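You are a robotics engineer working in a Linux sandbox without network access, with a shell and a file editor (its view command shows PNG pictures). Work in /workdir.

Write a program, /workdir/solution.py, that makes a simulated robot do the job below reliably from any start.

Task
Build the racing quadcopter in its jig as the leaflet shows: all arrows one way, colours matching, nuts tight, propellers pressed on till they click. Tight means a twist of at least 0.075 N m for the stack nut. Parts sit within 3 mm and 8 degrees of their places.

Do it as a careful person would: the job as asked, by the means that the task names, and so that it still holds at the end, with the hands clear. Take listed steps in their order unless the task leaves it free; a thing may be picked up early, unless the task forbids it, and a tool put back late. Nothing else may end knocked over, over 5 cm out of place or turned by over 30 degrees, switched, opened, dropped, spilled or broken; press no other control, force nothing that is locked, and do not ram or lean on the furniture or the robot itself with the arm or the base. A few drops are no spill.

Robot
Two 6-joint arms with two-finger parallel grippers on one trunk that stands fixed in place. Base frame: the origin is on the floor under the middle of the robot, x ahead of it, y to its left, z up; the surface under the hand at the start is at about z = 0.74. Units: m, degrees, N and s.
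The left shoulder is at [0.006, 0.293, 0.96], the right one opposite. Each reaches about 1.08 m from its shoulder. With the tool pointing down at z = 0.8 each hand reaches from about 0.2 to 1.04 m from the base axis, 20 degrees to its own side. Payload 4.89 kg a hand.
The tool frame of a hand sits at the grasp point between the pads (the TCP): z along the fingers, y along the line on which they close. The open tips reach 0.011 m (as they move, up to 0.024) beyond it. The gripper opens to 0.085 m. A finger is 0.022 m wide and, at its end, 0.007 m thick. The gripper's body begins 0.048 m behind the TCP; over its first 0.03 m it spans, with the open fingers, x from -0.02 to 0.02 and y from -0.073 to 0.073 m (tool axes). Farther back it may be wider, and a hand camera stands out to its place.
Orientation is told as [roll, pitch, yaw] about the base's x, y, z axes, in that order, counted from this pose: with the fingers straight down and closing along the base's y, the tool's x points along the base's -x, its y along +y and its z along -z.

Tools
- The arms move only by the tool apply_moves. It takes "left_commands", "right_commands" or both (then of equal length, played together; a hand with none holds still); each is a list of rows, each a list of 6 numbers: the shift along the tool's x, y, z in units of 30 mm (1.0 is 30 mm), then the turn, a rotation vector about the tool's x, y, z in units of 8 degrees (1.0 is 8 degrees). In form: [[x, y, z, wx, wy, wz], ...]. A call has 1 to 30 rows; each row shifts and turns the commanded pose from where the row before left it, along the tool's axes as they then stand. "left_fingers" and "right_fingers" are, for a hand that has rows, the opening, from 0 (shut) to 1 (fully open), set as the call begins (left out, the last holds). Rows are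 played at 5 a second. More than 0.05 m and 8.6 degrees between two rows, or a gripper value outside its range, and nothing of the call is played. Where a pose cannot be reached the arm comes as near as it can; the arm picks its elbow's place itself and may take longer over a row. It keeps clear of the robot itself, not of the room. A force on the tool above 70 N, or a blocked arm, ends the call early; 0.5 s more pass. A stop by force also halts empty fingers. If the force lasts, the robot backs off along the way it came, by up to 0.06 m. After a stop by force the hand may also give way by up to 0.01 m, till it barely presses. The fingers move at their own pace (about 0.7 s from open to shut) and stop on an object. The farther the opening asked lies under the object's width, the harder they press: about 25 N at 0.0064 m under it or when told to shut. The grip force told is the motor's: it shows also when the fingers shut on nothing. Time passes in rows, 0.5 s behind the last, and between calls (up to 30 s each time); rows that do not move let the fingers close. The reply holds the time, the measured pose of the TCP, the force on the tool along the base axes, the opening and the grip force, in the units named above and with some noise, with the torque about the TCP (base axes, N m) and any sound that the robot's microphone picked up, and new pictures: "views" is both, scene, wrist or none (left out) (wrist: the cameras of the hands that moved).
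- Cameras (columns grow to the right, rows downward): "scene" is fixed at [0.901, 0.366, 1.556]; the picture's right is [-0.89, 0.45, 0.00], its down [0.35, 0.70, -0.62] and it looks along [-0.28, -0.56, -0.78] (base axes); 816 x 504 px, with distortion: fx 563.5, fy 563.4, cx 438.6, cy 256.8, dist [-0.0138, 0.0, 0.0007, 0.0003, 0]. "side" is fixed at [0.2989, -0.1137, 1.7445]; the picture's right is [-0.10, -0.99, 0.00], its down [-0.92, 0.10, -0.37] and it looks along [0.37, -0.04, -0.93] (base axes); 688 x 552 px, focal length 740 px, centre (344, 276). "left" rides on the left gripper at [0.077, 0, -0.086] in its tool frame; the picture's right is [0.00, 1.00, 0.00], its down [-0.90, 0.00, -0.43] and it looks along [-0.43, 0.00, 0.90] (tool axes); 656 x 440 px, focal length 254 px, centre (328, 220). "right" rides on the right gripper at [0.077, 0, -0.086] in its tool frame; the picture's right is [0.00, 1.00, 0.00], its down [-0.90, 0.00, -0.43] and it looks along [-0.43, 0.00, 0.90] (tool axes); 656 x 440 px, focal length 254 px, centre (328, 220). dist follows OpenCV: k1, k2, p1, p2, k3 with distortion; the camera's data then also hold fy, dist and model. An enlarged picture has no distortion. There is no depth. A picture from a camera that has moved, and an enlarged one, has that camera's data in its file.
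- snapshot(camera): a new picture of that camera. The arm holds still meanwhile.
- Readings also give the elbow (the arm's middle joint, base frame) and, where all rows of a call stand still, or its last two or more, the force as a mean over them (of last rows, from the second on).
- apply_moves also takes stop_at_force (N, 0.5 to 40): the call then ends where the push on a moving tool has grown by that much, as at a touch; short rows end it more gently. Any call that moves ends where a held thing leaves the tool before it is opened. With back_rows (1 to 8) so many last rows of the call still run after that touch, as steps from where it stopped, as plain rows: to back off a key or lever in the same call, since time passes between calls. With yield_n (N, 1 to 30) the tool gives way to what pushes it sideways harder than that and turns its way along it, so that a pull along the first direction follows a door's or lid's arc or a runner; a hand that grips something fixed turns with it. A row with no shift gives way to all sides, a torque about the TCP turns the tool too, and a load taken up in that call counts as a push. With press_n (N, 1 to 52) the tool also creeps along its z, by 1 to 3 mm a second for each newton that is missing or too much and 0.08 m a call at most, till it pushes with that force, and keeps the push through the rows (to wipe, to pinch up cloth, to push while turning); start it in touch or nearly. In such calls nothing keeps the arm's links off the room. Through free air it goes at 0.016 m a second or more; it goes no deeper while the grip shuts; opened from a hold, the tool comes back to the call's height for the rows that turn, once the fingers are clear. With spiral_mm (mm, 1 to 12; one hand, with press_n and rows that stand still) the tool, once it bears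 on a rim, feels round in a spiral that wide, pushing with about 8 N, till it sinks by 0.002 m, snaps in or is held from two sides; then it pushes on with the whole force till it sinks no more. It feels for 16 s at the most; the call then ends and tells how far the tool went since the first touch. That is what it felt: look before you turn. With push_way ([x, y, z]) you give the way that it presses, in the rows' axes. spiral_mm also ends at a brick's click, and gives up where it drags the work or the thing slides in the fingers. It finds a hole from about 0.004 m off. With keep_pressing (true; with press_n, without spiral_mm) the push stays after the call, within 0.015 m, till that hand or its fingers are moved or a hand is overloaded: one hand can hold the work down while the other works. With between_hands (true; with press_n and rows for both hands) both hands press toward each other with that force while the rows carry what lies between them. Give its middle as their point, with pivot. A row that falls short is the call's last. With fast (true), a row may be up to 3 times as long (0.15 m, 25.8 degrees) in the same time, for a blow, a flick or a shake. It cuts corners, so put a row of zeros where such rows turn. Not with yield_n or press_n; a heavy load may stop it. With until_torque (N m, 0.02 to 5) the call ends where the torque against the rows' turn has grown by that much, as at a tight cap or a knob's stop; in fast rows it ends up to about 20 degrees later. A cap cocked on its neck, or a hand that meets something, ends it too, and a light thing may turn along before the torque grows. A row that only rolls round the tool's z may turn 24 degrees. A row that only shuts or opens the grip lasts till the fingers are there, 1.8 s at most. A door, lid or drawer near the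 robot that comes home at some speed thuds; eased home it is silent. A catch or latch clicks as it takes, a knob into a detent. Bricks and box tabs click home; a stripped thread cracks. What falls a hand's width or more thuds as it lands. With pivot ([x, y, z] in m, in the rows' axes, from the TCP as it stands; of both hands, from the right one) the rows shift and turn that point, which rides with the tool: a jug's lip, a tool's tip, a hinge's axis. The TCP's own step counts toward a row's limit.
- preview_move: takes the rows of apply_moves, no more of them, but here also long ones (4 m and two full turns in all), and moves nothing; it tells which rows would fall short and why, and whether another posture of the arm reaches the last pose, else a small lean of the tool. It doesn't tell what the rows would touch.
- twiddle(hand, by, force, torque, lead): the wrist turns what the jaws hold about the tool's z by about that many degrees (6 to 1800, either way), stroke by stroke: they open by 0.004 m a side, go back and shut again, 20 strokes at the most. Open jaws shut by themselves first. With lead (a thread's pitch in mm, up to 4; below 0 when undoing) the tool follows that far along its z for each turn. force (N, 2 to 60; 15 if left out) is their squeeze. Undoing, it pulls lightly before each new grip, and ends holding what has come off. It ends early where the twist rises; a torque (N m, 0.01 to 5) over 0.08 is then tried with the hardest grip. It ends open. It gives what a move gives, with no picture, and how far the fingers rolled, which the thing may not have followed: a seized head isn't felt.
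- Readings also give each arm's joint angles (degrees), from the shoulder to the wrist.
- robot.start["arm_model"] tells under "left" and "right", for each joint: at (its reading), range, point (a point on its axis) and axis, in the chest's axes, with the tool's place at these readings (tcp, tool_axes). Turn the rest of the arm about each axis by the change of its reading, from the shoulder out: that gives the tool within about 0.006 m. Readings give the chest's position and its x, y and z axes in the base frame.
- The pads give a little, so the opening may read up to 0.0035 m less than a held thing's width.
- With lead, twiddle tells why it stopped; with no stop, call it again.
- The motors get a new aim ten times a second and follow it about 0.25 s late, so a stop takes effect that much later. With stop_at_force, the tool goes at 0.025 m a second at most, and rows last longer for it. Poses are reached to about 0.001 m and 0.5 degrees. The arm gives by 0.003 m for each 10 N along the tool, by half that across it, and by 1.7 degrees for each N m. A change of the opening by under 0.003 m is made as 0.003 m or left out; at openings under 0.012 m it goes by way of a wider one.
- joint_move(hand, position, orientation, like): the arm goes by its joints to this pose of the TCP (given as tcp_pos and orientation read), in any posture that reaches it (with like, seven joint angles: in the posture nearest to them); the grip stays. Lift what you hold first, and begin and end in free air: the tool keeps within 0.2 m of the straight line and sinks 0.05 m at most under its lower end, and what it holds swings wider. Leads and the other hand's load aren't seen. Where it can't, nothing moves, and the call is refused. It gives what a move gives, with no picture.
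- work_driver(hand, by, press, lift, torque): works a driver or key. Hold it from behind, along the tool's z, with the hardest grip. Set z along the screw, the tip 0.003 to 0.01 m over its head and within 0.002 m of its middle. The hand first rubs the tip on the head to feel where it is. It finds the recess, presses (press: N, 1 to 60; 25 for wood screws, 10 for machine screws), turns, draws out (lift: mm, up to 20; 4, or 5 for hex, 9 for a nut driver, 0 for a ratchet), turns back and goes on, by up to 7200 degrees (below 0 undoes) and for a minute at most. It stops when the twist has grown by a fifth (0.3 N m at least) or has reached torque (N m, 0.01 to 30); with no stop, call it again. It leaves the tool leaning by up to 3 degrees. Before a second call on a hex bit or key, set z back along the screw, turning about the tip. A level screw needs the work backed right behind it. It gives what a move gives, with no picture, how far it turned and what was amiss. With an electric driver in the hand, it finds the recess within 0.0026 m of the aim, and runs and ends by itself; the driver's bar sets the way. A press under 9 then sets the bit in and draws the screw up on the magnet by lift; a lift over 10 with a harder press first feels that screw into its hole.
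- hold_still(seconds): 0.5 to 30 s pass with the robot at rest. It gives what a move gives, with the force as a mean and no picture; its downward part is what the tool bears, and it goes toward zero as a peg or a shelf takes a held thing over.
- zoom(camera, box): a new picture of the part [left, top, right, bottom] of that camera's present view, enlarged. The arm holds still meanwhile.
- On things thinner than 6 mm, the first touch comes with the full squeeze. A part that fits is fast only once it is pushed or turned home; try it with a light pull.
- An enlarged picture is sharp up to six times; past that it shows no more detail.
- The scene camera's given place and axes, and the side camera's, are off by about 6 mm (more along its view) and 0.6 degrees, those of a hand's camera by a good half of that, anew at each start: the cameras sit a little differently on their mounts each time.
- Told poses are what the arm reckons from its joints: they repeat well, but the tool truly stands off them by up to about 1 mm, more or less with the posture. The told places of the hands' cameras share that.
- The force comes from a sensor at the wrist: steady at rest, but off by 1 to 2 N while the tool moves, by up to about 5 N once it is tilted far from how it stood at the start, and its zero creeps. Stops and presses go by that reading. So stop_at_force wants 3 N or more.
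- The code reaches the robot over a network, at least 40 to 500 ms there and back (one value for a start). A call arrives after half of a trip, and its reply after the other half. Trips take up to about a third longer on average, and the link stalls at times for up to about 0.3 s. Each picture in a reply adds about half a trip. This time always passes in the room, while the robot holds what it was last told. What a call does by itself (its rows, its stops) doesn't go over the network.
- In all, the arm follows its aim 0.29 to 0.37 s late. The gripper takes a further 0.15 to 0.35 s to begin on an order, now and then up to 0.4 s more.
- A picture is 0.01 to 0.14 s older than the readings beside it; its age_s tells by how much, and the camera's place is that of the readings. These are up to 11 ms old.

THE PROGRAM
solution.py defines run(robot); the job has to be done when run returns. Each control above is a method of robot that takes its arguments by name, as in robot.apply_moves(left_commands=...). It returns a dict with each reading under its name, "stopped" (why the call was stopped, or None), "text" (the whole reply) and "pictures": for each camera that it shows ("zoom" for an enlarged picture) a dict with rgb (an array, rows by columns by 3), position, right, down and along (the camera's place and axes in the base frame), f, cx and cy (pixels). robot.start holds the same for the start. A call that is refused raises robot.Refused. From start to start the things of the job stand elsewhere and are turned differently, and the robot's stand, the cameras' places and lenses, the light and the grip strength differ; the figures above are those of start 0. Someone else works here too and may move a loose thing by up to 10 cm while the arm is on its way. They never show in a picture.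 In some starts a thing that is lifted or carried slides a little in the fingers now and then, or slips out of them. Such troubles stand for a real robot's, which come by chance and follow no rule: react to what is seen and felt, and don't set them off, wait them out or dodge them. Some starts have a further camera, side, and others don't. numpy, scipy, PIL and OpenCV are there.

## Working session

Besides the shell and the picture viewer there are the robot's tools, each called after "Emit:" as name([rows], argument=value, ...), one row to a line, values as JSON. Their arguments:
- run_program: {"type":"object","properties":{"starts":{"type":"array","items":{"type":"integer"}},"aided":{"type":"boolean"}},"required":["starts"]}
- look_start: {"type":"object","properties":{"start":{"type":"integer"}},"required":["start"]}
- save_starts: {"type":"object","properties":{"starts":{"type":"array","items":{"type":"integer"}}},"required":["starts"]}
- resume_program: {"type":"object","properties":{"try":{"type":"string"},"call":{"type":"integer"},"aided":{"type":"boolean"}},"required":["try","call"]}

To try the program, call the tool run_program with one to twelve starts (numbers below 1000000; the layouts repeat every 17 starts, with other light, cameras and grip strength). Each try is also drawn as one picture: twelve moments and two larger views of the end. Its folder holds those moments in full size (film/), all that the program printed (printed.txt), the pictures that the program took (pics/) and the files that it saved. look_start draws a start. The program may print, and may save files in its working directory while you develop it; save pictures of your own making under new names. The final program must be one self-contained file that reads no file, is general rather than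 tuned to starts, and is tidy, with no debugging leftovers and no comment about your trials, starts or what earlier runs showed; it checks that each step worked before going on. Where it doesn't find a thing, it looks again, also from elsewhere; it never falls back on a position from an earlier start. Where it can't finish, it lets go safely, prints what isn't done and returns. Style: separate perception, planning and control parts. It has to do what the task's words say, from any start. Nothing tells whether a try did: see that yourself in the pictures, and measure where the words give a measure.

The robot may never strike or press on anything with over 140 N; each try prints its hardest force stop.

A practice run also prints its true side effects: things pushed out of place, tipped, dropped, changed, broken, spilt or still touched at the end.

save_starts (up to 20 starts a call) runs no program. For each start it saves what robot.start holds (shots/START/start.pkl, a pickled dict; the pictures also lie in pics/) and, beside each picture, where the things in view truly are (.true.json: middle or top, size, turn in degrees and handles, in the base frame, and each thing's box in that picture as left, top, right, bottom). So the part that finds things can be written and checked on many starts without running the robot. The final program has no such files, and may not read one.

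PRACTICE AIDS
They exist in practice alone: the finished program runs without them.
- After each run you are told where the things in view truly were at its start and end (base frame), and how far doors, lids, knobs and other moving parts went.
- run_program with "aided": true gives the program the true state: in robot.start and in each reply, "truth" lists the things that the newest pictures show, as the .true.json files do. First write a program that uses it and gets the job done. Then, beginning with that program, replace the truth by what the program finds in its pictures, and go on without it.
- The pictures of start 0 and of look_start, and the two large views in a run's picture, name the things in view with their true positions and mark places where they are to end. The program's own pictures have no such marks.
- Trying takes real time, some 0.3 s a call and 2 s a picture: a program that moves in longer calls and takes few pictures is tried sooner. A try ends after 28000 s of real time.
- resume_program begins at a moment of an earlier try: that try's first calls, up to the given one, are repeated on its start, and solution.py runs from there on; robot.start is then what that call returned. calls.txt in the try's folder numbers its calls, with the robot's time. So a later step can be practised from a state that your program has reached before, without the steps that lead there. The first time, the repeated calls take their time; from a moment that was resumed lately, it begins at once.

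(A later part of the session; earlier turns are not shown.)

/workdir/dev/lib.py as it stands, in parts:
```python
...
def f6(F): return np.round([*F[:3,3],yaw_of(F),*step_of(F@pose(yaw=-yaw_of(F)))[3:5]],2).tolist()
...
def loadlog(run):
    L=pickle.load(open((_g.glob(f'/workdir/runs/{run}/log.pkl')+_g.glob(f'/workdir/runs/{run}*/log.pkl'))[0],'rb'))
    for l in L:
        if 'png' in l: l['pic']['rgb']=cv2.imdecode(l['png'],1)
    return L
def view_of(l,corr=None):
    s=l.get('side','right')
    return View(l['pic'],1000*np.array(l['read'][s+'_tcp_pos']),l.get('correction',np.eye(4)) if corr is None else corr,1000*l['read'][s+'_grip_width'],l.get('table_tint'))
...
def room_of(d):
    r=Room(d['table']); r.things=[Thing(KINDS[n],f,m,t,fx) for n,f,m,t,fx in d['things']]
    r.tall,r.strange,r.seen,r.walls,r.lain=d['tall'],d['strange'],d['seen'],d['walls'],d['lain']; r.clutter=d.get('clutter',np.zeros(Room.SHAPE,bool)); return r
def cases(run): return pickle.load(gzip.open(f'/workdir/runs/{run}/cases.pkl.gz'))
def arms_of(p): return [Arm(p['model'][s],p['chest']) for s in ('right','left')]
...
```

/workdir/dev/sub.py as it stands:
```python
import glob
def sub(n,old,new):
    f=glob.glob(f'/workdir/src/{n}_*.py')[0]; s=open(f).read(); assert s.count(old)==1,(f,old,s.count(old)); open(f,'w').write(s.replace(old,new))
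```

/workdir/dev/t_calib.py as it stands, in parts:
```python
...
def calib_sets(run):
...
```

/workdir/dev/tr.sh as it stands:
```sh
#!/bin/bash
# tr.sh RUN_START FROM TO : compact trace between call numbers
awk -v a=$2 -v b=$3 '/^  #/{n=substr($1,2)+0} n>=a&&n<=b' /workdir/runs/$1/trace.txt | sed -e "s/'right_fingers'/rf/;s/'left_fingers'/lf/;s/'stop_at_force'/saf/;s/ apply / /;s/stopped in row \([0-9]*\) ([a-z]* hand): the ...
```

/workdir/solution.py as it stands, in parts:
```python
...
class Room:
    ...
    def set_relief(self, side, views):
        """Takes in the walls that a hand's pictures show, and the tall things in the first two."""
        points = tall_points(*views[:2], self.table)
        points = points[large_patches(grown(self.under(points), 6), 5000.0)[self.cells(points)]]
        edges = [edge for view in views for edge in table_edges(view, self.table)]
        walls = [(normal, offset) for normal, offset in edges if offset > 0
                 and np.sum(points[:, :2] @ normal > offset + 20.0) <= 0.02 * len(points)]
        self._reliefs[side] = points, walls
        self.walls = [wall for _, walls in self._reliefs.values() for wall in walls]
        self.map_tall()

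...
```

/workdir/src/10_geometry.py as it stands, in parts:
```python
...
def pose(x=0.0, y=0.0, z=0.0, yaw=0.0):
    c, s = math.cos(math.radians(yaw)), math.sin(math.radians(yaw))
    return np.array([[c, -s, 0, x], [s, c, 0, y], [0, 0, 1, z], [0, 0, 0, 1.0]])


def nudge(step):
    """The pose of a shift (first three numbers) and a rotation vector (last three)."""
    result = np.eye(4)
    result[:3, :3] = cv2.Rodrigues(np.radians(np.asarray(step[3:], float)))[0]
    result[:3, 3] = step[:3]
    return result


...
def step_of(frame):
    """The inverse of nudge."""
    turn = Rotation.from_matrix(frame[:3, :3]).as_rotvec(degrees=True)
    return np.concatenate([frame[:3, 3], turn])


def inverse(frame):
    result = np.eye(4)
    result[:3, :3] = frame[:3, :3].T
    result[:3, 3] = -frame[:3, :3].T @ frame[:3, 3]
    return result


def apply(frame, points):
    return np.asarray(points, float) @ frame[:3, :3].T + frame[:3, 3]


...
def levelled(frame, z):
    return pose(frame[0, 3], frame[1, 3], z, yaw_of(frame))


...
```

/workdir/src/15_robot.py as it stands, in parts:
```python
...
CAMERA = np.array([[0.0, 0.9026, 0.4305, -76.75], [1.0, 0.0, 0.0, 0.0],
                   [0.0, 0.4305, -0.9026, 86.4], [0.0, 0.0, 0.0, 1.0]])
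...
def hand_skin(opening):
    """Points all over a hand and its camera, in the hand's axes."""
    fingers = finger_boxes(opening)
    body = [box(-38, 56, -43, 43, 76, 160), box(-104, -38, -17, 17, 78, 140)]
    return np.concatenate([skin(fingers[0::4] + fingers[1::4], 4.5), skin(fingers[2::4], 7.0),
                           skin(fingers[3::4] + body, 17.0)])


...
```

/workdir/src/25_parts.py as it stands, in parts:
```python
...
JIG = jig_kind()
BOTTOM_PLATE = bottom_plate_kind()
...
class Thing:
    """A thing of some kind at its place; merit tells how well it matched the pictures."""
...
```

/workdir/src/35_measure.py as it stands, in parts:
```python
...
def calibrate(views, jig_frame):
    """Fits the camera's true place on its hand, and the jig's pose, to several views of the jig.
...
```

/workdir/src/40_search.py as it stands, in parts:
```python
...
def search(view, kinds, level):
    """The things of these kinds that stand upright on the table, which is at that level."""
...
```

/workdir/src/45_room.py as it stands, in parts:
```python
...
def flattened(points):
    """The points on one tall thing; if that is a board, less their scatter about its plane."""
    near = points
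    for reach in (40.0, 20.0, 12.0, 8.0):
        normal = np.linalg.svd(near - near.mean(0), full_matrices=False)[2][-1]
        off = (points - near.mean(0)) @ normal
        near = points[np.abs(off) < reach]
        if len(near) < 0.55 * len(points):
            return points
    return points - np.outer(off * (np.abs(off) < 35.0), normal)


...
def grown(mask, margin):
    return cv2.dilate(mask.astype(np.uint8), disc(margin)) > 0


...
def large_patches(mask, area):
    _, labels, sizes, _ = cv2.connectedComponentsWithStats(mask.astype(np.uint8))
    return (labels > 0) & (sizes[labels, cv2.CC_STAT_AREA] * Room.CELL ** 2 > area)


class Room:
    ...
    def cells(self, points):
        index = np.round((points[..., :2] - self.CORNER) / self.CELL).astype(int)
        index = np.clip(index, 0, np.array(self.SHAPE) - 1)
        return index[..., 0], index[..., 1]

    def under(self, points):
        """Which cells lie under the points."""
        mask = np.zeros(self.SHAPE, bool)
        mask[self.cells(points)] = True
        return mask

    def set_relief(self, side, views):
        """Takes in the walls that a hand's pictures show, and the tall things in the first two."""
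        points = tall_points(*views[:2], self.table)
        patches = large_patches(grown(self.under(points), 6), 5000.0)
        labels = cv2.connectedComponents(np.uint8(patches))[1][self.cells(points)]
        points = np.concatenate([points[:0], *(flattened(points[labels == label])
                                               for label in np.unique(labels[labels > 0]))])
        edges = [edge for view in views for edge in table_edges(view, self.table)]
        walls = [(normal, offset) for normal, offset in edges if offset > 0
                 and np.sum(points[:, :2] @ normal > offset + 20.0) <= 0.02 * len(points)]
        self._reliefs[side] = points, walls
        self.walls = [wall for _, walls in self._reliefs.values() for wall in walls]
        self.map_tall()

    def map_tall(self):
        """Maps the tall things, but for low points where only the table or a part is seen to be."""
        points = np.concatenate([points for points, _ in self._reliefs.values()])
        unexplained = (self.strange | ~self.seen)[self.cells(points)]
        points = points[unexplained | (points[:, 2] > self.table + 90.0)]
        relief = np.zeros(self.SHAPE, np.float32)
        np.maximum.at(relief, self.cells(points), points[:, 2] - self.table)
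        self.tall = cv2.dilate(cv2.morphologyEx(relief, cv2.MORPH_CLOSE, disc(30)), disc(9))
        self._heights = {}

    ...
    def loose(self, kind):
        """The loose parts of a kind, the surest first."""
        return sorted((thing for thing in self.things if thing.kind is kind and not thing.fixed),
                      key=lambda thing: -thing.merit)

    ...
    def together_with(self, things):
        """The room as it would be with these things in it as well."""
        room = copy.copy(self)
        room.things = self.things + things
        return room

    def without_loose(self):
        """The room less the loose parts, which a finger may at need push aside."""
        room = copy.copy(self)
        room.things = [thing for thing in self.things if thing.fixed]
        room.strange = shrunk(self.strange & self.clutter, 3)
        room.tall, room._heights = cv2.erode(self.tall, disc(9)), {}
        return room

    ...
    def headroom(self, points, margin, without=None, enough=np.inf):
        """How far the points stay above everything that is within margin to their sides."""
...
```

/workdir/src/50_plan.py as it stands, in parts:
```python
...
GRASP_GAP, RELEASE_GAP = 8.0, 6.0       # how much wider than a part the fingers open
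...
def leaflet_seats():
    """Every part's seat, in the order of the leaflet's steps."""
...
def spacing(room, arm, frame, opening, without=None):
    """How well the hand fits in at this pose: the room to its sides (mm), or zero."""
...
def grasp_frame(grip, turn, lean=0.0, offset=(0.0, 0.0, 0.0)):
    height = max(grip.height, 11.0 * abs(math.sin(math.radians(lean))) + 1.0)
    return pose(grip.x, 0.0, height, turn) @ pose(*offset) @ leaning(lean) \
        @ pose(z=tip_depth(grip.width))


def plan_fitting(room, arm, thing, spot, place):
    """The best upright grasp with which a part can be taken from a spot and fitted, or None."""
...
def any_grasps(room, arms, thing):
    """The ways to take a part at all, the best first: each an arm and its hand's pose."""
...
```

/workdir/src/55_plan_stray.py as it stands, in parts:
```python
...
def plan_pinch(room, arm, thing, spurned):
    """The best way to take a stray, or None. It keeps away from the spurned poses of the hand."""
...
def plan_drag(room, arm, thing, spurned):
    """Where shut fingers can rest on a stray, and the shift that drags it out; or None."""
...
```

View /tmp/m.png

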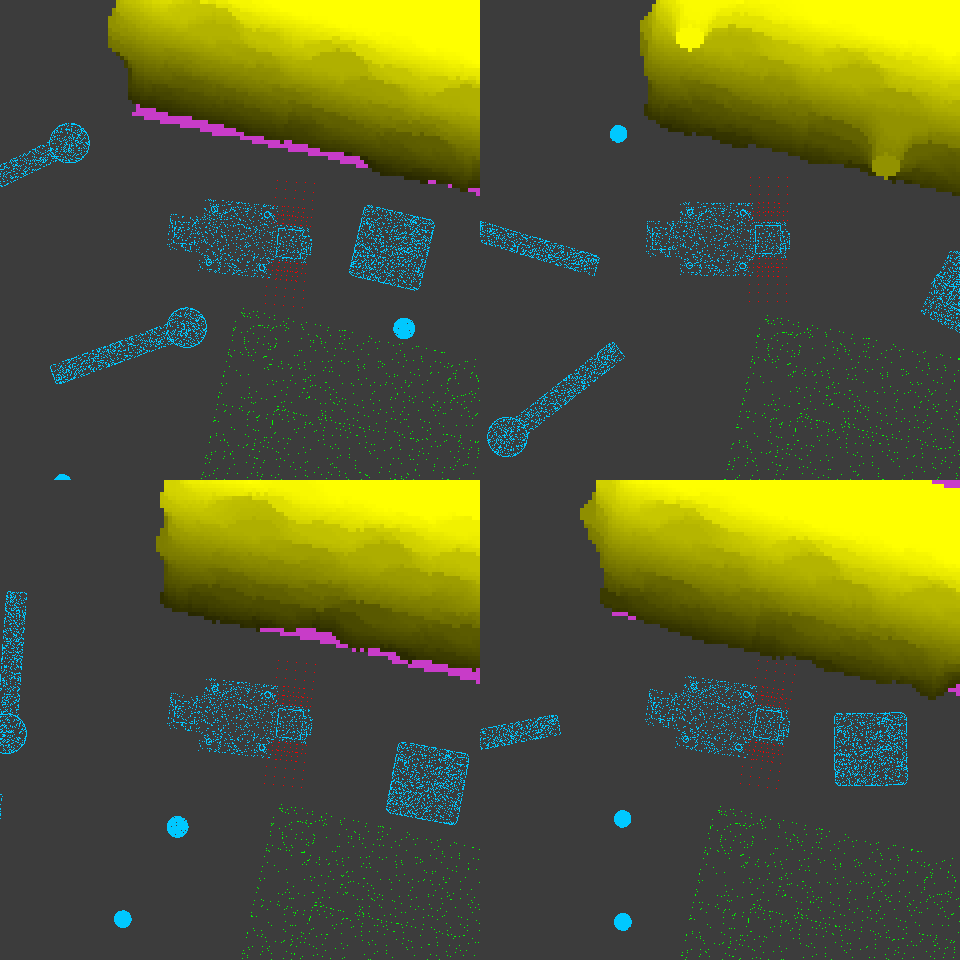

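```bash
cd /workdir; export OMP_NUM_THREADS=1 OPENBLAS_NUM_THREADS=1; cat > /tmp/e.py <<'E'
exec(open('/workdir/dev/sub.py').read())
sub('45','''        patches = large_patches(grown(self.under(points), 6), 5000.0)
        labels = cv2.connectedComponents(np.uint8(patches))[1][self.cells(points)]
        points = np.concatenate([points[:0], *(flattened(points[labels == label])
                                               for label in np.unique(labels[labels > 0]))])
''','''        points = points[large_patches(grown(self.under(points), 6), 5000.0)[self.cells(points)]]
''')
sub('45','''        unexplained = (self.strange''','''        labels = cv2.connectedComponents(np.uint8(grown(self.under(points), 6)))[1]
        labels = labels[self.cells(points)]
        for label in np.unique(labels):
            points[labels == label] = flattened(points[labels == label])
        unexplained = (self.strange''')
sub('45','''(40.0, 20.0, 12.0, 8.0):''','''(40.0, 20.0, 14.0):''')
sub('45','''len(near) < 0.55 * len(points)''','''len(near) < 0.6 * len(points)''')
E
python3 /tmp/e.py
cat > /tmp/b.py <<'E'
exec(open('/workdir/dev/lib.py').read())
D=pickle.load(open('/tmp/relief.pkl','rb'))
C,P=cases('033_start112'); arms=arms_of(P[0]); seats=leaflet_seats(); ims=[]
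for run,(R,table) in D.items():
    d,J=pickle.load(open(f'/tmp/room_{run}.pkl','rb')); room=room_of(d); old=room.tall.copy()
    plate=room.loose(BOTTOM_PLATE)[0]
    def sp():
        room._heights={}
        return [spacing(room,arms[0],plate.frame@grasp_frame(BOTTOM_PLATE.grip,t),BOTTOM_PLATE.grip.width+GRASP_GAP,plate) for t in BOTTOM_PLATE.grip.turns]
    a=sp()
    for side,pts in R.items(): room._reliefs[side]=(pts,[])
    room.map_tall(); b=sp()
    pts=apply(plate.frame@grasp_frame(BOTTOM_PLATE.grip,BOTTOM_PLATE.grip.turns[0]),hand_skin(round(BOTTOM_PLATE.grip.width+GRASP_GAP)))
    print(run,int(run.split('start')[1])%17,a,b,'head',[round(room.headroom(pts[pts[:,2]>table+38],m,plate)) for m in (0,6,12,18)])
    if run[-3:] in('115',):
        for ahead in (6,12,20,30):
            r=copy.copy(room); r._heights={}; r.things=[t for t in room.things if t is not plate]
            p=Thing(plate.kind,pose(ahead*.966,-ahead*.257)@plate.frame)
            t0=time.time()
            r2=r.together_with([p])
            f=plan_fitting(r2,arms[0],p,p.frame,J@seats[0].frame); g=any_grasps(r2,arms,p)
            pin=[plan_pinch(x,arms[0],p,[]) for x in (r,r.without_loose())]
            dr=plan_drag(r,arms[0],p,[]) if not any(pin) else None
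            print('  ahead',ahead,bool(f),len(g),[f6(inverse(p.frame)@x.hand) if x else None for x in pin],dr and (f6(inverse(p.frame)@dr[0]),dr[1]),round(time.time()-t0,1))
E
python3 /tmp/b.py | cut -c1-210 | head -70; grep -n "BOTTOM_PLATE = " -A22 src/25_parts.py
```

```text
027_start44 10 [6.0, 6.0] [6.0, 6.0] head [39, 26, 15, 5]
032_start100 15 [4.0, 4.0] [6.0, 6.0] head [28, 16, 5, -2]
032_start101 16 [6.0, 6.0] [6.0, 6.0] head [39, 39, 39, 39]
032_start102 0 [6.0, 6.0] [6.0, 6.0] head [24, 24, 15, 15]
032_start103 1 [1.2, 1.2] [6.0, 6.0] head [39, 27, 17, 9]
032_start104 2 [4.0, 4.0] [6.0, 6.0] head [24, 14, 5, -6]
032_start105 3 [6.0, 6.0] [6.0, 6.0] head [39, 39, 39, 39]
032_start106 4 [6.0, 6.0] [6.0, 6.0] head [39, 24, 24, 24]
032_start107 5 [6.0, 6.0] [6.0, 6.0] head [39, 39, 24, 24]
033_start100 15 [6.0, 6.0] [6.0, 6.0] head [32, 32, 29, 16]
033_start108 6 [6.0, 6.0] [6.0, 6.0] head [32, 32, 21, 9]
033_start109 7 [6.0, 6.0] [6.0, 6.0] head [39, 39, 39, 32]
033_start111 9 [6.0, 6.0] [6.0, 6.0] head [39, 39, 32, 24]
033_start112 10 [6.0, 6.0] [6.0, 6.0] head [32, 25, 14, 3]
033_start113 11 [6.0, 6.0] [6.0, 6.0] head [32, 32, 23, 9]
033_start114 12 [6.0, 6.0] [6.0, 6.0] head [32, 18, 9, -2]
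033_start115 13 [0.0, 0.0] [6.0, 6.0] head [12, 4, -6, -11]
  ahead 6 True 8 [[39.0, -0.0, 35.48, 0.0, 0.0, 0.0], [39.0, -0.0, 32.48, 0.0, 0.0, 0.0]] None 0.8
  ahead 12 False 0 [[39.7, -0.0, 37.94, 0.0, 0.0, -10.0], [39.0, -0.0, 35.48, 0.0, 0.0, 0.0]] None 0.7
  ahead 20 False 0 [None, [34.5, 0.0, 39.48, 0.0, 0.0, 0.0]] None 0.7
  ahead 30 False 0 [None, None] ([-19.4, 18.2, 77.13, 65.16, 0.0, 0.0], array([-36.71,   9.84,   0.  ])) 2.8
033_start116 14 [6.0, 6.0] [6.0, 6.0] head [39, 39, 32, 24]
033_start117 15 [6.0, 6.0] [6.0, 6.0] head [32, 32, 31, 20]
033_start118 16 [6.0, 6.0] [6.0, 6.0] head [39, 39, 39, 39]
298:BOTTOM_PLATE = bottom_plate_kind()
299-MOTOR_ARM = {colour: motor_arm_kind(colour) for colour in ("red", "blue")}
300-SPEED_CONTROLLER = speed_controller_kind()
301-SLEEVE = sleeve_kind()
302-FLIGHT_CONTROLLER = flight_controller_kind()
303-TOP_PLATE = top_plate_kind()
304-NUT = nut_kind()
305-PROPELLER = {"red": propeller_kind("red", 1), "blue": propeller_kind("blue", -1)}
306-BOARDS = (SPEED_CONTROLLER, FLIGHT_CONTROLLER, TOP_PLATE)
307-PARTS = [BOTTOM_PLATE, *MOTOR_ARM.values(), SPEED_CONTROLLER, SLEEVE, FLIGHT_CONTROLLER, TOP_PLATE,
308-         NUT, *PROPELLER.values()]
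309-
310-
311-def blinds_of(kind, frame):
312-    """The thing's solids as boxes that hide what lies behind them."""
313-    return [(frame @ pose(s.x, s.y, (s.foot + s.top) / 2),
314-             np.array([s.a + s.radius, s.b + s.radius, (s.top - s.foot) / 2])) for s in kind.solids]
315-
316-
317-def extent_of(kind, frame, margin=0.0):
318-    """The corners of the thing's solids, grown sideways by the margin."""
319-    return apply(frame, [(s.x + i * (s.a + s.radius + margin),
320-                          s.y + j * (s.b + s.radius + margin), z)
```

```bash
cd /workdir; cat src/40_search.py src/35_measure.py; cat dev/t_calib.py; dev/tr.sh 033_start110 1 20 200 | head -30
```

```text
# ======================================================================================
# Perception: colours, and searching a picture for the parts
# ======================================================================================

SHADOW_TINT = np.array([0.1, -0.3])         # how far a shadow shifts the table's tint
LEAST_MERIT, SURE_MERIT = 0.55, 0.78
GREY_TINT = np.array([-0.14, 0.23])         # the tint of grey, against the table's


def tint_of(colours):
    """Red and blue against green, which hardly changes with the brightness."""
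    logs = np.log(np.asarray(colours, np.float32) + 6.0)
    return logs[..., [0, 2]] - logs[..., [1]]


def commonest_tint(views):
    tints = np.concatenate([tint_of(view.blurred(1.4)[::4, ::4]).reshape(-1, 2) for view in views])
    tint = np.median(tints, axis=0)
    for width in (0.2, 0.1, 0.07, 0.07):
        tint = tints[np.linalg.norm(tints - tint, axis=1) < width].mean(0)
    return tint


def bare_table(view):
    """Which pixels show the bare table."""
    colours = view.blurred(1.4)
    tint = tint_of(colours) - view.table_tint
    shade = np.clip(tint @ SHADOW_TINT / (SHADOW_TINT @ SHADOW_TINT), 0.0, 1.0)
    like = np.linalg.norm(tint - shade[..., None] * SHADOW_TINT, axis=-1) < 0.11
    light = np.log(colours.mean(-1) + 6.0)
    weight = like.astype(np.float32) + 1e-4
    usual = cv2.blur(light * weight, (61, 61)) / cv2.blur(weight, (61, 61))
    return like & (light - usual < 0.25) & (light - usual > -0.7)


def edge_field(view, sigma):
    """For each pixel the edge there, as a vector at twice the angle of the edge's normal."""
    colours = view.blurred(sigma)
    layers = np.dstack([np.log(colours.mean(-1) + 25.0), 0.6 * tint_of(colours + 10.0)])
    dy, dx = np.gradient(layers * sigma, axis=(0, 1))
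    field = np.dstack([(dx * dx - dy * dy).sum(-1), 2 * (dx * dy).sum(-1)])
    field /= (dx * dx + dy * dy).sum(-1, keepdims=True) + 0.04 ** 2
    return cv2.GaussianBlur(field, (0, 0), sigma)


def paint_of(view, kind, frame):
    """The tint of a thing's core, against grey."""
    core, radius = kind.core, girth(kind.core)
    points = apply(frame, 0.85 * radius * spiral(66)[6:] + [core.x, 0.0, core.top])
    tints = tint_of(view.sample(view.project(points)))
    return np.median(tints, axis=0) - view.table_tint - GREY_TINT


def paint_error(tint, colour):
    """How far a tint lies from a paint, which a highlight may have paled."""
    full = np.array(PAINTS[colour])
    return float(np.linalg.norm(tint - full * np.clip(tint @ full / (full @ full), 0.15, 1.0)))


def blobs(view, ground, level):
    """The largest circles that fit into what is not ground: their centres on a level, and radii."""
    height, width = ground.shape
    corners = view.on_level([(0, 0), (width, 0), (0, height), (width, height)], level)[:, :2]
    low = np.maximum(corners.min(0), view.frame[:2, 3] - 600.0)
    high = np.minimum(corners.max(0), view.frame[:2, 3] + 600.0)
    xs, ys = np.meshgrid(*(np.arange(a, b, 0.8) for a, b in zip(low, high)))
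    points = np.dstack([xs, ys, np.full_like(xs, level)])
    covered = cv2.remap((~ground).astype(np.uint8), view.project(points).astype(np.float32), None,
                        cv2.INTER_NEAREST)
    count, holes, sizes, _ = cv2.connectedComponentsWithStats(1 - covered)
    covered[(sizes[:, cv2.CC_STAT_AREA] < 400)[holes]] = 1
    room = cv2.GaussianBlur(cv2.distanceTransform(covered, cv2.DIST_L2, 5) * 0.8, (0, 0), 1.0)
    peaks = (room >= cv2.dilate(room, np.ones((9, 9)))) & (room > 3.5)
    circles = []
    for radius, point in sorted(zip(room[peaks], points[peaks]), key=lambda peak: -peak[0]):
        if all(np.linalg.norm(point - other) > 0.5 * size for other, size in circles):
            circles.append((point, float(radius)))
    return circles


def likely_frames(view, field, kind, middle, level):
    """The poses on a level, with the core near middle, at which the outline best meets edges."""
    core, radius = kind.core, girth(kind.core)
    edges = kind.outline.edges
    chosen = np.flatnonzero(edges.side != NEAR)
    chosen = chosen[np.linspace(0, len(chosen) - 1, min(len(chosen), 90)).astype(int)]
    points, tangents = edges.points[chosen] - [core.x, 0, 0], edges.tangents[chosen]
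    stride = max(1.5, radius / 40.0)
    count = math.ceil(math.radians(kind.symmetry) * np.hypot(*points.T[:2]).max() / (2 * stride))
    yaws = np.linspace(0.0, kind.symmetry, max(count, 1), endpoint=False)
    steps = stride * np.arange(-2 - radius // 12, 3 + radius // 12)
    shifts = np.array([(x, y, 0.0) for x in steps for y in steps])
    centre = np.array([middle[0], middle[1], level])
    pixel_shifts = view.project(centre + shifts) - view.project(centre)
    scores = []
    for yaw in yaws:
        frame = inverse(view.frame) @ pose(*centre, yaw)
        pixels, normals = image_edges(view, Edges(points, tangents, None, None), frame)
        wanted = np.stack([normals[:, 0] ** 2 - normals[:, 1] ** 2, 2 * normals.prod(1)], 1)
        seen = cv2.remap(field, (pixels + pixel_shifts[:, None]).astype(np.float32), None,
                         cv2.INTER_LINEAR)
        scores.append((seen * wanted).sum(-1).mean(-1))
    scores = np.array(scores)
    best = scores.max(1)
    peaks = np.flatnonzero((best >= np.roll(best, 1)) & (best >= np.roll(best, -1))
                           & (best > max(0.2, 0.7 * best.max())))
    return [pose(*(centre + shifts[scores[index].argmax()]), yaws[index]) @ pose(-core.x)
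            for index in sorted(peaks, key=lambda index: -best[index])[:4]]


def matches(view, kind, point, size, level):
    """The ways in which a thing of this kind may make up a blob."""
    core, radius = kind.core, girth(kind.core)
    middle = view.on_level(view.project(point), level + (core.foot + core.top) / 2)
    tint = paint_of(view, kind, pose(middle[0] - core.x, middle[1], level))
    if not 0.75 * radius < size < 1.2 * radius + 4.0 or paint_error(tint, kind.colour) > 0.3:
        return
    field = view.field(max(1.0, radius / 60.0) * view.density(point))
    for frame in likely_frames(view, field, kind, middle, level):
        if view.shows(apply(frame, kind.outline.edges.points)).mean() > 0.7:
            spread = [4, 4, 10 if kind is JIG else 1.5, 0, 0, 4 if kind.symmetry else 0]
            reaches = (radius / 20 + 2.5, radius / 50 + 1.8, 1.6, 1.6)
            fit = refine([view], kind.outline, frame, spread, reaches, about=pose(core.x))
            tint = paint_of(view, kind, fit.frame)
            yield Thing(kind, levelled(fit.frame, level),
                        fit.share - 1.5 * paint_error(tint, kind.colour), tint)


def search(view, kinds, level):
    """The things of these kinds that stand upright on the table, which is at that level."""
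    found = []
    for point, size in blobs(view, bare_table(view), level + 6.0):
        if not any(thing.covers(point) for thing in found):
            tried = [thing for kind in kinds for thing in matches(view, kind, point, size, level)]
            best = max(tried, key=lambda thing: thing.merit, default=None)
            if best is not None and best.merit > LEAST_MERIT:
                found.append(best)
    return found


def silhouettes(view, things, margin):
    """Which pixels the things cover."""
    mask = np.zeros(view.rgb.shape[:2], np.uint8)
    for thing in things:
        for corners in thing.extent(margin).reshape(-1, 8, 3):
            if apply(inverse(view.frame), corners)[:, 2].min() > 10.0:
                cv2.fillConvexPoly(mask, cv2.convexHull(view.project(corners).astype(np.int32)), 1)
    return mask > 0
# ======================================================================================
# Perception: measuring a thing's pose, and calibrating a hand's camera
# ======================================================================================

FINE_REACHES = (2.0, 1.2, 0.8, 0.5, 0.4)

# share is how much of the outline met edges, support by how many points that outweighs the rest.
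Fit = namedtuple("Fit", "frame share support")


def refine(views, outline, frame, spread, reaches, blinds=(), about=pose(), slack=0.0):
    """Fits an outline near frame. spread is how far each of the six nudges may go in the axes
    about, which are given in the outline's, and slack how far the views may disagree."""
    spread = np.concatenate([spread, np.full(2 * len(views), slack)])
    free = np.flatnonzero(spread)
    starts = [inverse(view.frame) @ frame @ about for view in views]

    def steps(values):
        step = np.zeros(len(spread))
        step[free] = values
        return nudge(step[:6]) @ inverse(about), step[6:].reshape(-1, 2)

    def frames(values):
        change, shifts = steps(values)
        return [pose(*shift) @ start @ change for start, shift in zip(starts, shifts)]

    sightings = [Sighting(view, outline, blinds) for view in views]
    values, met = fit_edges(sightings, frames, spread[free], reaches)
    support = int(met.sum() - 1.5 * (~met).sum())
    return Fit(frame @ about @ steps(values)[0], float(met.mean()), support)


def best_of(fits):
    return max(fits, key=lambda fit: fit.support)


def calibrate(views, jig_frame):
    """Fits the camera's true place on its hand, and the jig's pose, to several views of the jig.

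    In each of them the hand may stand a little off its told place."""
    def jig_at(values):
        return jig_frame @ pose(*values[6:8], yaw=values[8])

    def frames(values):
        return [inverse(pose(*error) @ view.hand @ CAMERA @ nudge(values[:6])) @ jig_at(values)
                for view, error in zip(views, values[9:].reshape(-1, 3))]

    sightings = [Sighting(view, JIG.outline, ()) for view in views]
    spread = [4, 4, 5, 0.5, 0.5, 0.5, 8, 8, 2] + [0.4] * 3 * len(views)
    values, met = fit_edges(sightings, frames, spread, (9, 7, 5, 3, 2, 1.2, 0.8, 0.6))
    return nudge(values[:6]), jig_at(values), float(met.mean())
exec(open('/workdir/dev/lib.py').read())
import re,glob
def calib_sets(run):
    T=open(f'/workdir/runs/{run}/trace.txt').read().split('\n'); L=loadlog(run); out=[]; pics=[]
    for l in T:
        m=re.search(r' pic(\d+) ',l)
        if m: pics.append(int(m[1]))
        if l.startswith('CALIB'):
            n=int(l.split()[2]); j=eval(l[l.rindex('['):]); c=eval(l[l.index('['):l.index(']')+1])
            out.append((l.split()[1],[view_of(L[p],np.eye(4)) for p in pics[-n:]],pose(*j[:4]),np.array(c),float(l.split()[3])))
    return out
  #1 t=1.1 l 2  p=[560.0,28.2,1099.5] o=[0.0,-0.1,0.0] F=[0.3,0.5,-0.2] w=85.2
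  #2 t=2.2 r 2  p=[613.0,-433.9,1100.1] o=[0.0,0.0,0.0] F=[-0.4,0.0,0.5] w=85.2
  #3 t=6.0 l 15 {lf: 1.0} p=[399.4,420.1,1099.3] o=[-0.2,-0.1,0.0] F=[0.5,0.5,0.4] w=85.2
  #4 t=7.7 r 5 {rf: 1.0} p=[672.9,-349.9,1166.5] o=[-0.1,-36.4,-0.2] F=[-1.1,0.9,1.7] w=85.2
  #5 pic0 right f=253.8
  #6 t=8.8 r 1 {rf: 1.0} p=[673.3,-309.5,1166.7] o=[0.0,-37.0,0.0] F=[-1.1,0.2,1.9] w=85.2
  #7 pic1 right f=253.8
  #8 t=10.9 r 6  p=[622.3,-330.7,1063.0] o=[0.1,8.9,0.2] F=[1.0,0.2,1.7] w=85.2
  #9 pic2 right f=253.8
  #10 pic3 right f=362.4
  #11 t=13.5 r 6 {rf: 1.0} p=[712.8,-199.8,1092.3] o=[0.0,8.9,0.2] F=[0.1,-0.5,0.9] w=85.2
  #12 pic4 right f=402.2
  #13 t=16.1 r 7 {rf: 1.0} p=[711.8,-400.7,1092.9] o=[0.2,8.9,0.2] F=[0.9,0.3,2.1] w=85.2
  #14 pic5 right f=403.2
  #15 t=20.1 r 14 {rf: 1.0} p=[713.1,0.2,1091.3] o=[-0.1,8.8,-0.3] F=[-0.1,0.3,1.4] w=85.2
  #16 pic6 right f=400.4
  #17 t=25.2 r 19 {rf: 1.0} p=[702.5,-566.2,1096.2] o=[-0.1,7.4,0.2] F=[0.3,0.7,0.5] w=85.2
  #18 pic7 right f=399.1
  #19 t=30.6 r 22 {rf: 1.0} p=[683.7,65.4,1096.3] o=[-0.2,4.0,-0.4] F=[0.5,-0.3,1.5] w=85.2
  #20 pic8 right f=380.5
```

```bash
cd /workdir; cat src/30_edges.py; grep -h CALIB runs/03[23]_*/trace.txt | cut -c1-150 | head -50
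```

```text
# ======================================================================================
# Perception: pictures, and fitting the parts' outlines to the edges in them
# ======================================================================================

class View:
    """A picture with its camera's pose and the boxes (the fingers) that hide things in it."""

    def __init__(self, picture, grasp_point, correction, opening, table_tint):
        left, _, right = np.linalg.svd(
            np.stack([picture["right"], picture["down"], picture["along"]], axis=1))
        self.hand = pose(*grasp_point)
        self.hand[:3, :3] = left @ right @ CAMERA[:3, :3].T
        self.frame = self.hand @ CAMERA @ correction
        self.blinds = placed_boxes(self.hand, finger_boxes(opening + 1.0, grow=1.0))
        self.rgb = np.asarray(picture["rgb"])
        self.table_tint = table_tint
        self.f = float(picture["f"])
        self.centre = np.array([picture["cx"] - 0.5, picture["cy"] - 0.5])
        self._blurred = {}
        self._fields = {}

    def blurred(self, sigma):
        sigma = 0.7 * 2.0 ** max(0, round(math.log2(sigma / 0.7)))
        if sigma not in self._blurred:
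            self._blurred[sigma] = cv2.GaussianBlur(self.rgb.astype(np.float32), (0, 0), sigma)
        return self._blurred[sigma]

    def field(self, sigma):
        sigma = 0.7 * 2.0 ** max(0, round(math.log2(sigma / 0.7)))
        if sigma not in self._fields:
            self._fields[sigma] = edge_field(self, sigma)
        return self._fields[sigma]

    def pixels(self, in_camera):
        return self.centre + self.f * in_camera[..., :2] / np.maximum(in_camera[..., 2:], 1.0)

    def project(self, points):
        return self.pixels(apply(inverse(self.frame), points))

    def on_level(self, pixels, z):
        """Where the rays through these pixels meet the level z."""
        flat = (np.asarray(pixels, float) - self.centre) / self.f
        rays = np.concatenate([flat, np.ones_like(flat[..., :1])], -1) @ self.frame[:3, :3].T
        eye = self.frame[:3, 3]
        return eye + rays * ((z - eye[2]) / np.minimum(rays[..., 2:], -1e-3))

    def density(self, point):
        """Pixels for each mm at this point."""
        return self.f / max(apply(inverse(self.frame), point)[2], 1.0)

    def shows(self, points, blinds=(), border=3.0):
        height, width = self.rgb.shape[:2]
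        uv = self.project(points)
        shown = ((uv > border) & (uv < [width - 1 - border, height - 1 - border])).all(-1)
        for frame, half in (*self.blinds, *blinds):
            local = inverse(frame)
            eye = apply(local, self.frame[:3, 3])
            rays = apply(local, points) - eye
            rays[np.abs(rays) < 1e-6] = 1e-6
            first, second = (-half - eye) / rays, (half - eye) / rays
            enter = np.minimum(first, second).max(-1)
            leave = np.maximum(first, second).min(-1)
            shown &= ~((enter < leave) & (enter < 1.0) & (leave > 0.0))
        return shown

    def sample(self, pixels, sigma=0.7):
        flat = np.asarray(pixels, np.float32).reshape(-1, 2)
        rows = -(-len(flat) // 1024)
        grid = np.zeros((rows * 1024, 2), np.float32)
        grid[:len(flat)] = flat
        colours = cv2.remap(self.blurred(sigma), grid.reshape(rows, 1024, 2), None,
                            cv2.INTER_LINEAR, borderMode=cv2.BORDER_REPLICATE)
        return colours.reshape(-1, 3)[:len(flat)].reshape(*np.shape(pixels)[:-1], 3)


def edge_strength(inner, outer, shade):
    """The contrast between the colours on an edge's two sides; shade tells the lighter side."""
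    level = 0.5 * (inner + outer).mean(-1) + 25.0
    change = (inner - outer) / level[..., None]
    light = change.mean(-1)
    tint = inner / (inner.mean(-1, keepdims=True) + 12.0) \
        - outer / (outer.mean(-1, keepdims=True) + 12.0)
    strength = np.sqrt(light ** 2 + 0.5 * (tint ** 2).sum(-1))
    return np.where(light * shade < 0, 0.0, strength)


def seek_edges(view, pixels, normals, shade, reach):
    """For each pixel, how far along its normal the best edge lies, and how strong that is."""
    step = max(0.75, reach / 7.0)
    count = max(3, math.ceil(reach / step))
    offsets = step * np.arange(-count - 2, count + 3)
    tangents = normals[:, ::-1] * [1, -1]
    line = pixels[:, None] + offsets[None, :, None] * normals[:, None]
    profile = sum(view.sample(line + along * step * tangents[:, None], step)
                  for along in (-3.0, -1.5, 0.0, 1.5, 3.0)) / 5.0
    strength = edge_strength(profile[:, :-2], profile[:, 2:], shade[:, None])
    before, middle, after = strength[:, :-2], strength[:, 1:-1], strength[:, 2:]
    offsets = offsets[2:-2]
    merit = np.sqrt(middle) * (1.0 - 0.5 * (offsets / offsets[-1]) ** 2)
    best = np.where((middle >= before) & (middle >= after), merit, 0.0).argmax(1)
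    rows = np.arange(len(pixels))
    a, b, c = before[rows, best], middle[rows, best], after[rows, best]
    peak = (b >= a) & (b >= c)
    between = np.where(peak, 0.5 * (c - a) / np.maximum(2 * b - a - c, 1e-6), 0.0)
    return offsets[best] + step * between, np.where(peak, b, 0.0)


def image_edges(view, edges, frame):
    """The pixels and outward normals of edges that stand at frame in the camera's axes."""
    points = apply(frame, edges.points)
    pixels = view.pixels(points)
    tangents = unit(view.pixels(points + 0.1 * edges.tangents @ frame[:3, :3].T) - pixels)
    return pixels, tangents[:, ::-1] * [-1, 1]


Sighting = namedtuple("Sighting", "view outline blinds")


def fit_edges(sightings, frames, spread, reaches):
    """Finds the parameters with which each sighting's outline lies on its picture's edges.

    frames(parameters) gives each outline's pose in its camera's axes. The parameters are
    expected within spread of zero; reaches are the widths of the search, round by round (mm).
    Returns the parameters, and for each point of the outlines whether it met an edge."""
    spread = np.asarray(spread, float)
    values = np.zeros(len(spread))
    met = np.zeros(1, bool)
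    for reach in reaches:
        now = frames(values)
        varied = [frames(values + 1e-3 * row) for row in np.eye(len(values))]
        slopes, gaps, trust, fine = [], [], [], []
        for index, (view, outline, blinds) in enumerate(sightings):
            edges = outline.seen(view, view.frame @ now[index], blinds)
            if len(edges.points) < 4:
                continue
            pixels, normals = image_edges(view, edges, now[index])
            density = view.f / np.median(apply(now[index], edges.points)[:, 2])
            gap, strength = seek_edges(view, pixels, normals, edges.shade, reach * density)
            slope = [((view.pixels(apply(other[index], edges.points)) - pixels) * normals).sum(1)
                     for other in varied]
            slopes.append(np.stack(slope, 1) / 1e-3 / density)
            gaps.append(gap / density)
            trust.append(np.clip((strength - FAINT_EDGE) / (3 * FAINT_EDGE), 0.0, 1.0))
            fine.append(np.full(len(gap), max(0.2 * reaches[-1], 0.5 / density)))
        if not gaps:
            return values, np.zeros(1, bool)
        slopes, gaps, trust, fine = map(np.concatenate, (slopes, gaps, trust, fine))
        change = np.zeros(len(values))
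        for scale in (0.6, 0.4, 0.25, 0.15, 0.15):
            noise = np.maximum(scale * reach, fine)
            weight = trust / (1.0 + ((gaps - slopes @ change) / noise) ** 2) ** 2 / noise ** 2 / 3
            normal = slopes.T @ (slopes * weight[:, None]) + np.diag(spread ** -2.0)
            change = np.linalg.solve(normal, slopes.T @ (weight * gaps) - values / spread ** 2)
        values = values + change
        met = (np.abs(gaps - slopes @ change) < 3.2 * fine) & (trust > 0.1)
    return values, met
CALIB right 5 0.89 [-0.2, 2.12, -2.94, 0.07, 0.54, -0.5] [664.26, -182.34, 739.17, -101.86, 0.0, 0.0]
CALIB left 5 0.94 [-0.02, -2.13, 2.94, -0.13, -0.2, -0.09] [665.11, -181.23, 739.17, -102.69, 0.0, 0.0]
CALIB right 5 0.95 [3.59, 0.41, 4.3, 0.31, -0.03, 0.62] [664.08, -182.05, 739.67, -102.9, 0.0, 0.0]
CALIB left 5 0.98 [1.7, 2.13, 7.48, -0.14, 0.1, -0.32] [664.33, -182.0, 739.67, -102.74, 0.0, 0.0]
CALIB right 5 0.95 [-3.56, 0.29, 2.15, -0.22, -0.02, 0.0] [664.96, -181.73, 740.67, -102.54, 0.0, 0.0]
CALIB left 5 0.98 [-0.43, -1.05, 4.84, 0.08, -0.03, 0.66] [664.37, -181.46, 740.67, -103.24, 0.0, 0.0]
CALIB right 5 0.98 [4.0, 2.64, 5.47, -0.18, 0.25, -0.34] [714.43, -181.36, 739.77, -102.26, 0.0, 0.0]
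CALIB left 5 0.98 [1.59, 3.3, 2.82, -0.37, -0.32, 0.3] [714.48, -181.41, 739.77, -102.82, 0.0, 0.0]
CALIB right 5 0.95 [0.58, 2.32, -1.87, 0.0, -0.06, -0.35] [663.73, -180.68, 739.37, -102.71, 0.0, 0.0]
CALIB left 5 0.96 [-0.76, 2.14, -0.91, -0.15, -0.18, 0.49] [664.18, -182.39, 739.37, -103.29, 0.0, 0.0]
CALIB right 5 0.99 [-1.38, 0.69, 2.81, -0.39, -0.15, 0.14] [664.43, -181.4, 740.37, -102.69, 0.0, 0.0]
CALIB left 5 0.98 [-0.57, -2.35, 4.78, -0.07, 0.18, 0.11] [664.15, -181.02, 740.37, -102.57, 0.0, 0.0]
CALIB right 5 0.99 [0.88, -1.3, -4.37, 0.05, -0.23, 0.12] [664.02, -181.65, 739.77, -103.12, 0.0, 0.0]
CALIB left 5 0.95 [-2.68, -2.03, -2.84, -0.04, 0.23, -0.1] [663.9, -181.16, 739.77, -102.09, 0.0, 0.0]
CALIB right 5 0.87 [0.69, 0.16, 1.51, 0.08, -0.24, 0.2] [714.11, -281.06, 741.47, -102.88, 0.0, 0.0]
CALIB left 5 0.95 [0.18, 0.05, 0.06, 0.4, 0.37, -0.36] [713.86, -281.16, 741.47, -102.43, 0.0, 0.0]
CALIB right 8 0.98 [0.25, 2.49, -2.63, 0.22, 0.26, 0.22] [664.31, -182.67, 739.07, -102.62, 0.0, 0.0]
CALIB left 5 0.98 [-0.81, -2.12, 2.94, -0.07, -0.02, -0.12] [665.12, -181.33, 739.07, -102.56, 0.0, 0.0]
CALIB right 8 0.99 [-3.1, -2.16, -2.74, -0.08, -0.38, -0.07] [664.3, -181.13, 739.97, -102.66, 0.0, 0.0]
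CALIB left 5 0.98 [-0.11, 3.2, 4.9, 0.11, -0.07, -0.2] [663.69, -181.05, 739.97, -102.59, 0.0, 0.0]
CALIB right 8 0.99 [-2.57, -2.71, 7.75, -0.36, -0.13, 0.08] [714.73, -231.16, 739.77, -102.67, 0.0, 0.0]
CALIB left 5 0.99 [-2.42, 1.61, -1.87, -0.17, 0.32, -0.2] [714.6, -231.17, 739.77, -102.43, 0.0, 0.0]
CALIB right 8 0.99 [1.75, -3.28, 3.18, -0.23, -0.06, -0.03] [664.96, -280.95, 739.97, -102.71, 0.0, 0.0]
CALIB left 5 0.98 [-2.36, 0.97, 1.56, 0.01, 0.29, 0.06] [664.99, -281.09, 739.97, -102.52, 0.0, 0.0]
CALIB right 8 0.99 [2.38, 1.01, -4.54, -0.08, -0.1, -0.33] [714.62, -231.37, 739.37, -102.77, 0.0, 0.0]
CALIB left 5 0.98 [-2.6, -4.44, 0.93, -0.06, 0.51, 0.06] [713.98, -231.19, 739.37, -102.47, 0.0, 0.0]
CALIB right 8 0.98 [0.25, -1.36, 1.79, 0.19, 0.03, 0.2] [714.35, -281.27, 740.07, -102.64, 0.0, 0.0]
CALIB left 5 0.98 [-2.39, 1.5, 1.92, -0.48, 0.31, -0.14] [714.5, -281.16, 740.07, -102.48, 0.0, 0.0]
CALIB right 8 0.99 [-5.23, 0.95, 5.59, -0.34, -0.17, 0.41] [714.69, -181.8, 740.47, -102.69, 0.0, 0.0]
CALIB left 5 0.98 [-2.49, 3.65, -3.69, -0.04, -0.01, 0.12] [715.04, -181.72, 740.47, -102.61, 0.0, 0.0]
CALIB right 8 0.98 [0.63, -3.14, 6.67, 0.27, 0.4, -0.04] [664.46, -181.19, 739.87, -102.67, 0.0, 0.0]
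CALIB left 5 0.98 [-0.22, -0.33, -1.63, -0.33, 0.17, -0.01] [664.19, -181.51, 739.87, -102.58, 0.0, 0.0]
CALIB right 8 0.99 [-3.36, -0.56, 5.89, 0.19, -0.41, 0.08] [664.87, -180.52, 739.67, -102.69, 0.0, 0.0]
CALIB left 5 0.98 [2.05, -1.38, 5.37, 0.5, 0.2, 0.18] [664.94, -180.94, 739.67, -102.31, 0.0, 0.0]
CALIB right 8 0.99 [-1.2, -2.97, -5.02, 0.05, 0.32, -0.14] [663.79, -181.2, 739.47, -102.74, 0.0, 0.0]
CALIB left 5 0.98 [-2.64, -1.03, 0.8, 0.11, 0.0, 0.1] [663.39, -182.2, 739.47, -102.92, 0.0, 0.0]
CALIB right 8 0.99 [2.12, 2.06, 0.44, -0.21, 0.06, -0.04] [664.72, -181.59, 739.97, -102.64, 0.0, 0.0]
CALIB left 5 0.98 [0.37, 0.33, -7.85, -0.12, -0.19, -0.04] [664.33, -182.41, 739.97, -102.82, 0.0, 0.0]
```

```bash
cd /workdir; export OMP_NUM_THREADS=1 OPENBLAS_NUM_THREADS=1; cat > dev/t_jig.py <<'E'
exec(open('/workdir/dev/t_calib.py').read())
rng=np.random.default_rng(int(sys.argv[1]))
L=loadlog('033_start110'); print('110',[ [round(t.merit,2) for t in search(view_of(L[i]),[JIG],740.)] for i in (4,5,6)])
for run in sys.argv[2:]:
    L=loadlog(run); S=calib_sets(run)
    for trial in range(3):
        err=np.array([2.3,2.3,4.5,.27,.27,.27])*rng.choice([-1,1],6)*rng.uniform(1.5,3.3,6); err[2]=rng.choice([-1,1])*rng.uniform(11,17)
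        side,views,J,c,_=S[0]
        D=CAMERA@nudge(c)@inverse(nudge(err))@inverse(CAMERA)
        v=view_of(L[4]); v.hand=v.hand@D; v.frame=v.hand@CAMERA
        f=max(search(v,[JIG],740.),key=lambda t:t.merit,default=None)
        if f is None: print(run,err.round(1),'NOT FOUND'); continue
        line=f'{run[4:]} {err.round(1)} merit {f.merit:.2f} off {step_of(inverse(J)@f.frame).round(1)[[0,1,5]]}'
        for k,(side,views,Jk,c,_) in enumerate(S):
            D=CAMERA@nudge(c)@inverse(nudge(err))@inverse(CAMERA); vs=[]
            for w in views: w=copy.copy(w); w.hand=w.hand@D; w.frame=w.hand@CAMERA; vs.append(w)
            cc,jj,sh=calibrate(vs,levelled(f.frame,J[2,3]) if k==0 else J)
            line+=f' | {sh:.2f} {np.abs(step_of(cc)-err)[:3].max():.1f} {np.abs(step_of(cc)-err)[3:].max():.2f}'
        print(line,flush=True)
E
(python3 dev/t_jig.py 1 033_start108 033_start109 033_start111 033_start112 > /tmp/j1.txt 2>&1 &) ; python3 dev/t_jig.py 2 033_start113 033_start114 033_start115 033_start116 2>&1 | cut -c1-190; sleep 5; cut -c1-190 /tmp/j1.txt
```

```text
110 [[0.98], [0.92], [0.96]]
start113 [  3.8  -5.9 -14.4  -0.5  -0.4   0.5] merit 0.97 off [-0.5  6.5  0.6] | 0.98 0.1 0.02 | 0.98 0.2 0.07
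start113 [ 5.2 -6.1 13.1  0.7 -0.6  0.5] merit 0.97 off [-0.4  8.4  0.5] | 0.98 0.1 0.01 | 0.98 0.2 0.06
start113 [ 4.8  7.3 16.3  0.7  0.5  0.5] merit 0.98 off [ 9.6 -4.2  0.3] | 0.98 0.1 0.01 | 0.98 0.1 0.02
start114 [-5.1  5.6 14.7 -0.8  0.6  0.8] merit 0.98 off [  4.4 -15.7   0.7] | 0.50 8.9 0.17 | 0.98 0.0 0.04
start114 [-4.9  5.6 16.4 -0.5 -0.4  0.7] merit 0.98 off [ -3.3 -15.3   0.8] | 0.58 4.7 0.06 | 0.98 0.4 0.19
start114 [-5.9 -6.6 14.6 -0.5 -0.5  0.5] merit 0.98 off [-7.9 -4.   0.6] | 0.99 0.0 0.01 | 0.98 0.3 0.13
start115 [-3.9 -5.3 14.4 -0.7  0.6  0.9] merit 0.99 off [ 3.2 -3.6  0.6] | 0.98 0.1 0.03 | 0.98 0.1 0.06
start115 [ 4.4  6.3 15.7 -0.4  0.5  0.9] merit 0.99 off [ 12.7 -11.1   0.7] | 0.60 3.7 0.11 | 0.98 0.3 0.12
start115 [ -6.9  -3.9 -13.3  -0.9  -0.6  -0.6] merit 0.99 off [-12.7  -1.9  -0.4] | 0.98 0.1 0.02 | 0.98 0.1 0.04
start116 [ -4.1   4.3 -16.5   0.6   0.7   0.5] merit 0.98 off [1.2 5.5 0.4] | 0.99 0.0 0.01 | 0.98 0.2 0.05
start116 [-5.8  6.6 16.2 -0.5  0.6 -0.7] merit 0.98 off [ -0.  -13.9  -0.9] | 0.99 0.1 0.03 | 0.98 1.0 0.55
start116 [ 6.  -3.8 15.8 -0.7 -0.6  0.6] merit 0.99 off [ 4.  -5.   0.7] | 0.99 0.1 0.02 | 0.98 0.7 0.31
110 [[0.98], [0.92], [0.96]]
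start108 [ -7.4   4.7 -15.5   0.8  -0.6  -0.7] merit 0.98 off [-14.    3.1  -0.5] | 0.99 0.1 0.02 | 0.98 0.2 0.09
start108 [-4.7  5.3 15.5  0.6 -0.5 -0.5] merit 0.98 off [-8.  -7.2 -0.4] | 0.99 0.1 0.02 | 0.98 0.1 0.05
start108 [ -7.4  -6.5 -11.7  -0.5  -0.5   0.9] merit 0.98 off [-9.9  2.1  0.9] | 0.99 0.1 0.02 | 0.98 0.5 0.33
start109 [ 7.2 -3.6 16.1 -0.6  0.4 -0.7] merit 0.99 off [10.3 -3.8 -0.8] | 0.99 0.0 0.03 | 0.99 0.1 0.04
start109 [-5.6  5.6 12.1 -0.5 -0.8  0.7] merit 0.99 off [ -8.2 -13.7   0.9] | 0.54 9.4 0.08 | 0.99 0.3 0.15
start109 [  7.    7.  -14.9  -0.6  -0.5  -0.4] merit 0.99 off [ 3.4 -6.4 -0.3] | 0.99 0.0 0.01 | 0.99 0.2 0.05
start111 [ -4.3   6.1 -13.5   0.9   0.5  -0.6] merit 0.97 off [-2.5  3.2 -0.8] | 0.99 0.1 0.03 | 0.98 0.2 0.11
start111 [ 7.3  6.9 12.3  0.7 -0.5 -0.8] merit 0.97 off [ 3.5 -5.  -0.8] | 0.99 0.1 0.02 | 0.98 0.1 0.02
start111 [ 4.1  5.  12.6 -0.7  0.5  0.6] merit 0.97 off [ 11.4 -11.3   0.5] | 0.56 6.7 0.18 | 0.98 0.1 0.07
start112 [-5.   6.5 15.9  0.6 -0.8 -0.7] merit 0.99 off [-10.6  -9.3  -0.6] | 0.54 8.0 0.23 | 0.98 0.1 0.02
start112 [ -7.6  -4.5 -11.8   0.4   0.5  -0.8] merit 0.99 off [-6.7  8.8 -0.9] | 0.99 0.1 0.02 | 0.98 0.2 0.10
start112 [ 5.3 -5.9 13.2 -0.8 -0.6 -0.6] merit 0.99 off [ 0.9 -4.4 -0.5] | 0.99 0.1 0.01 | 0.98 0.2 0.03
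```

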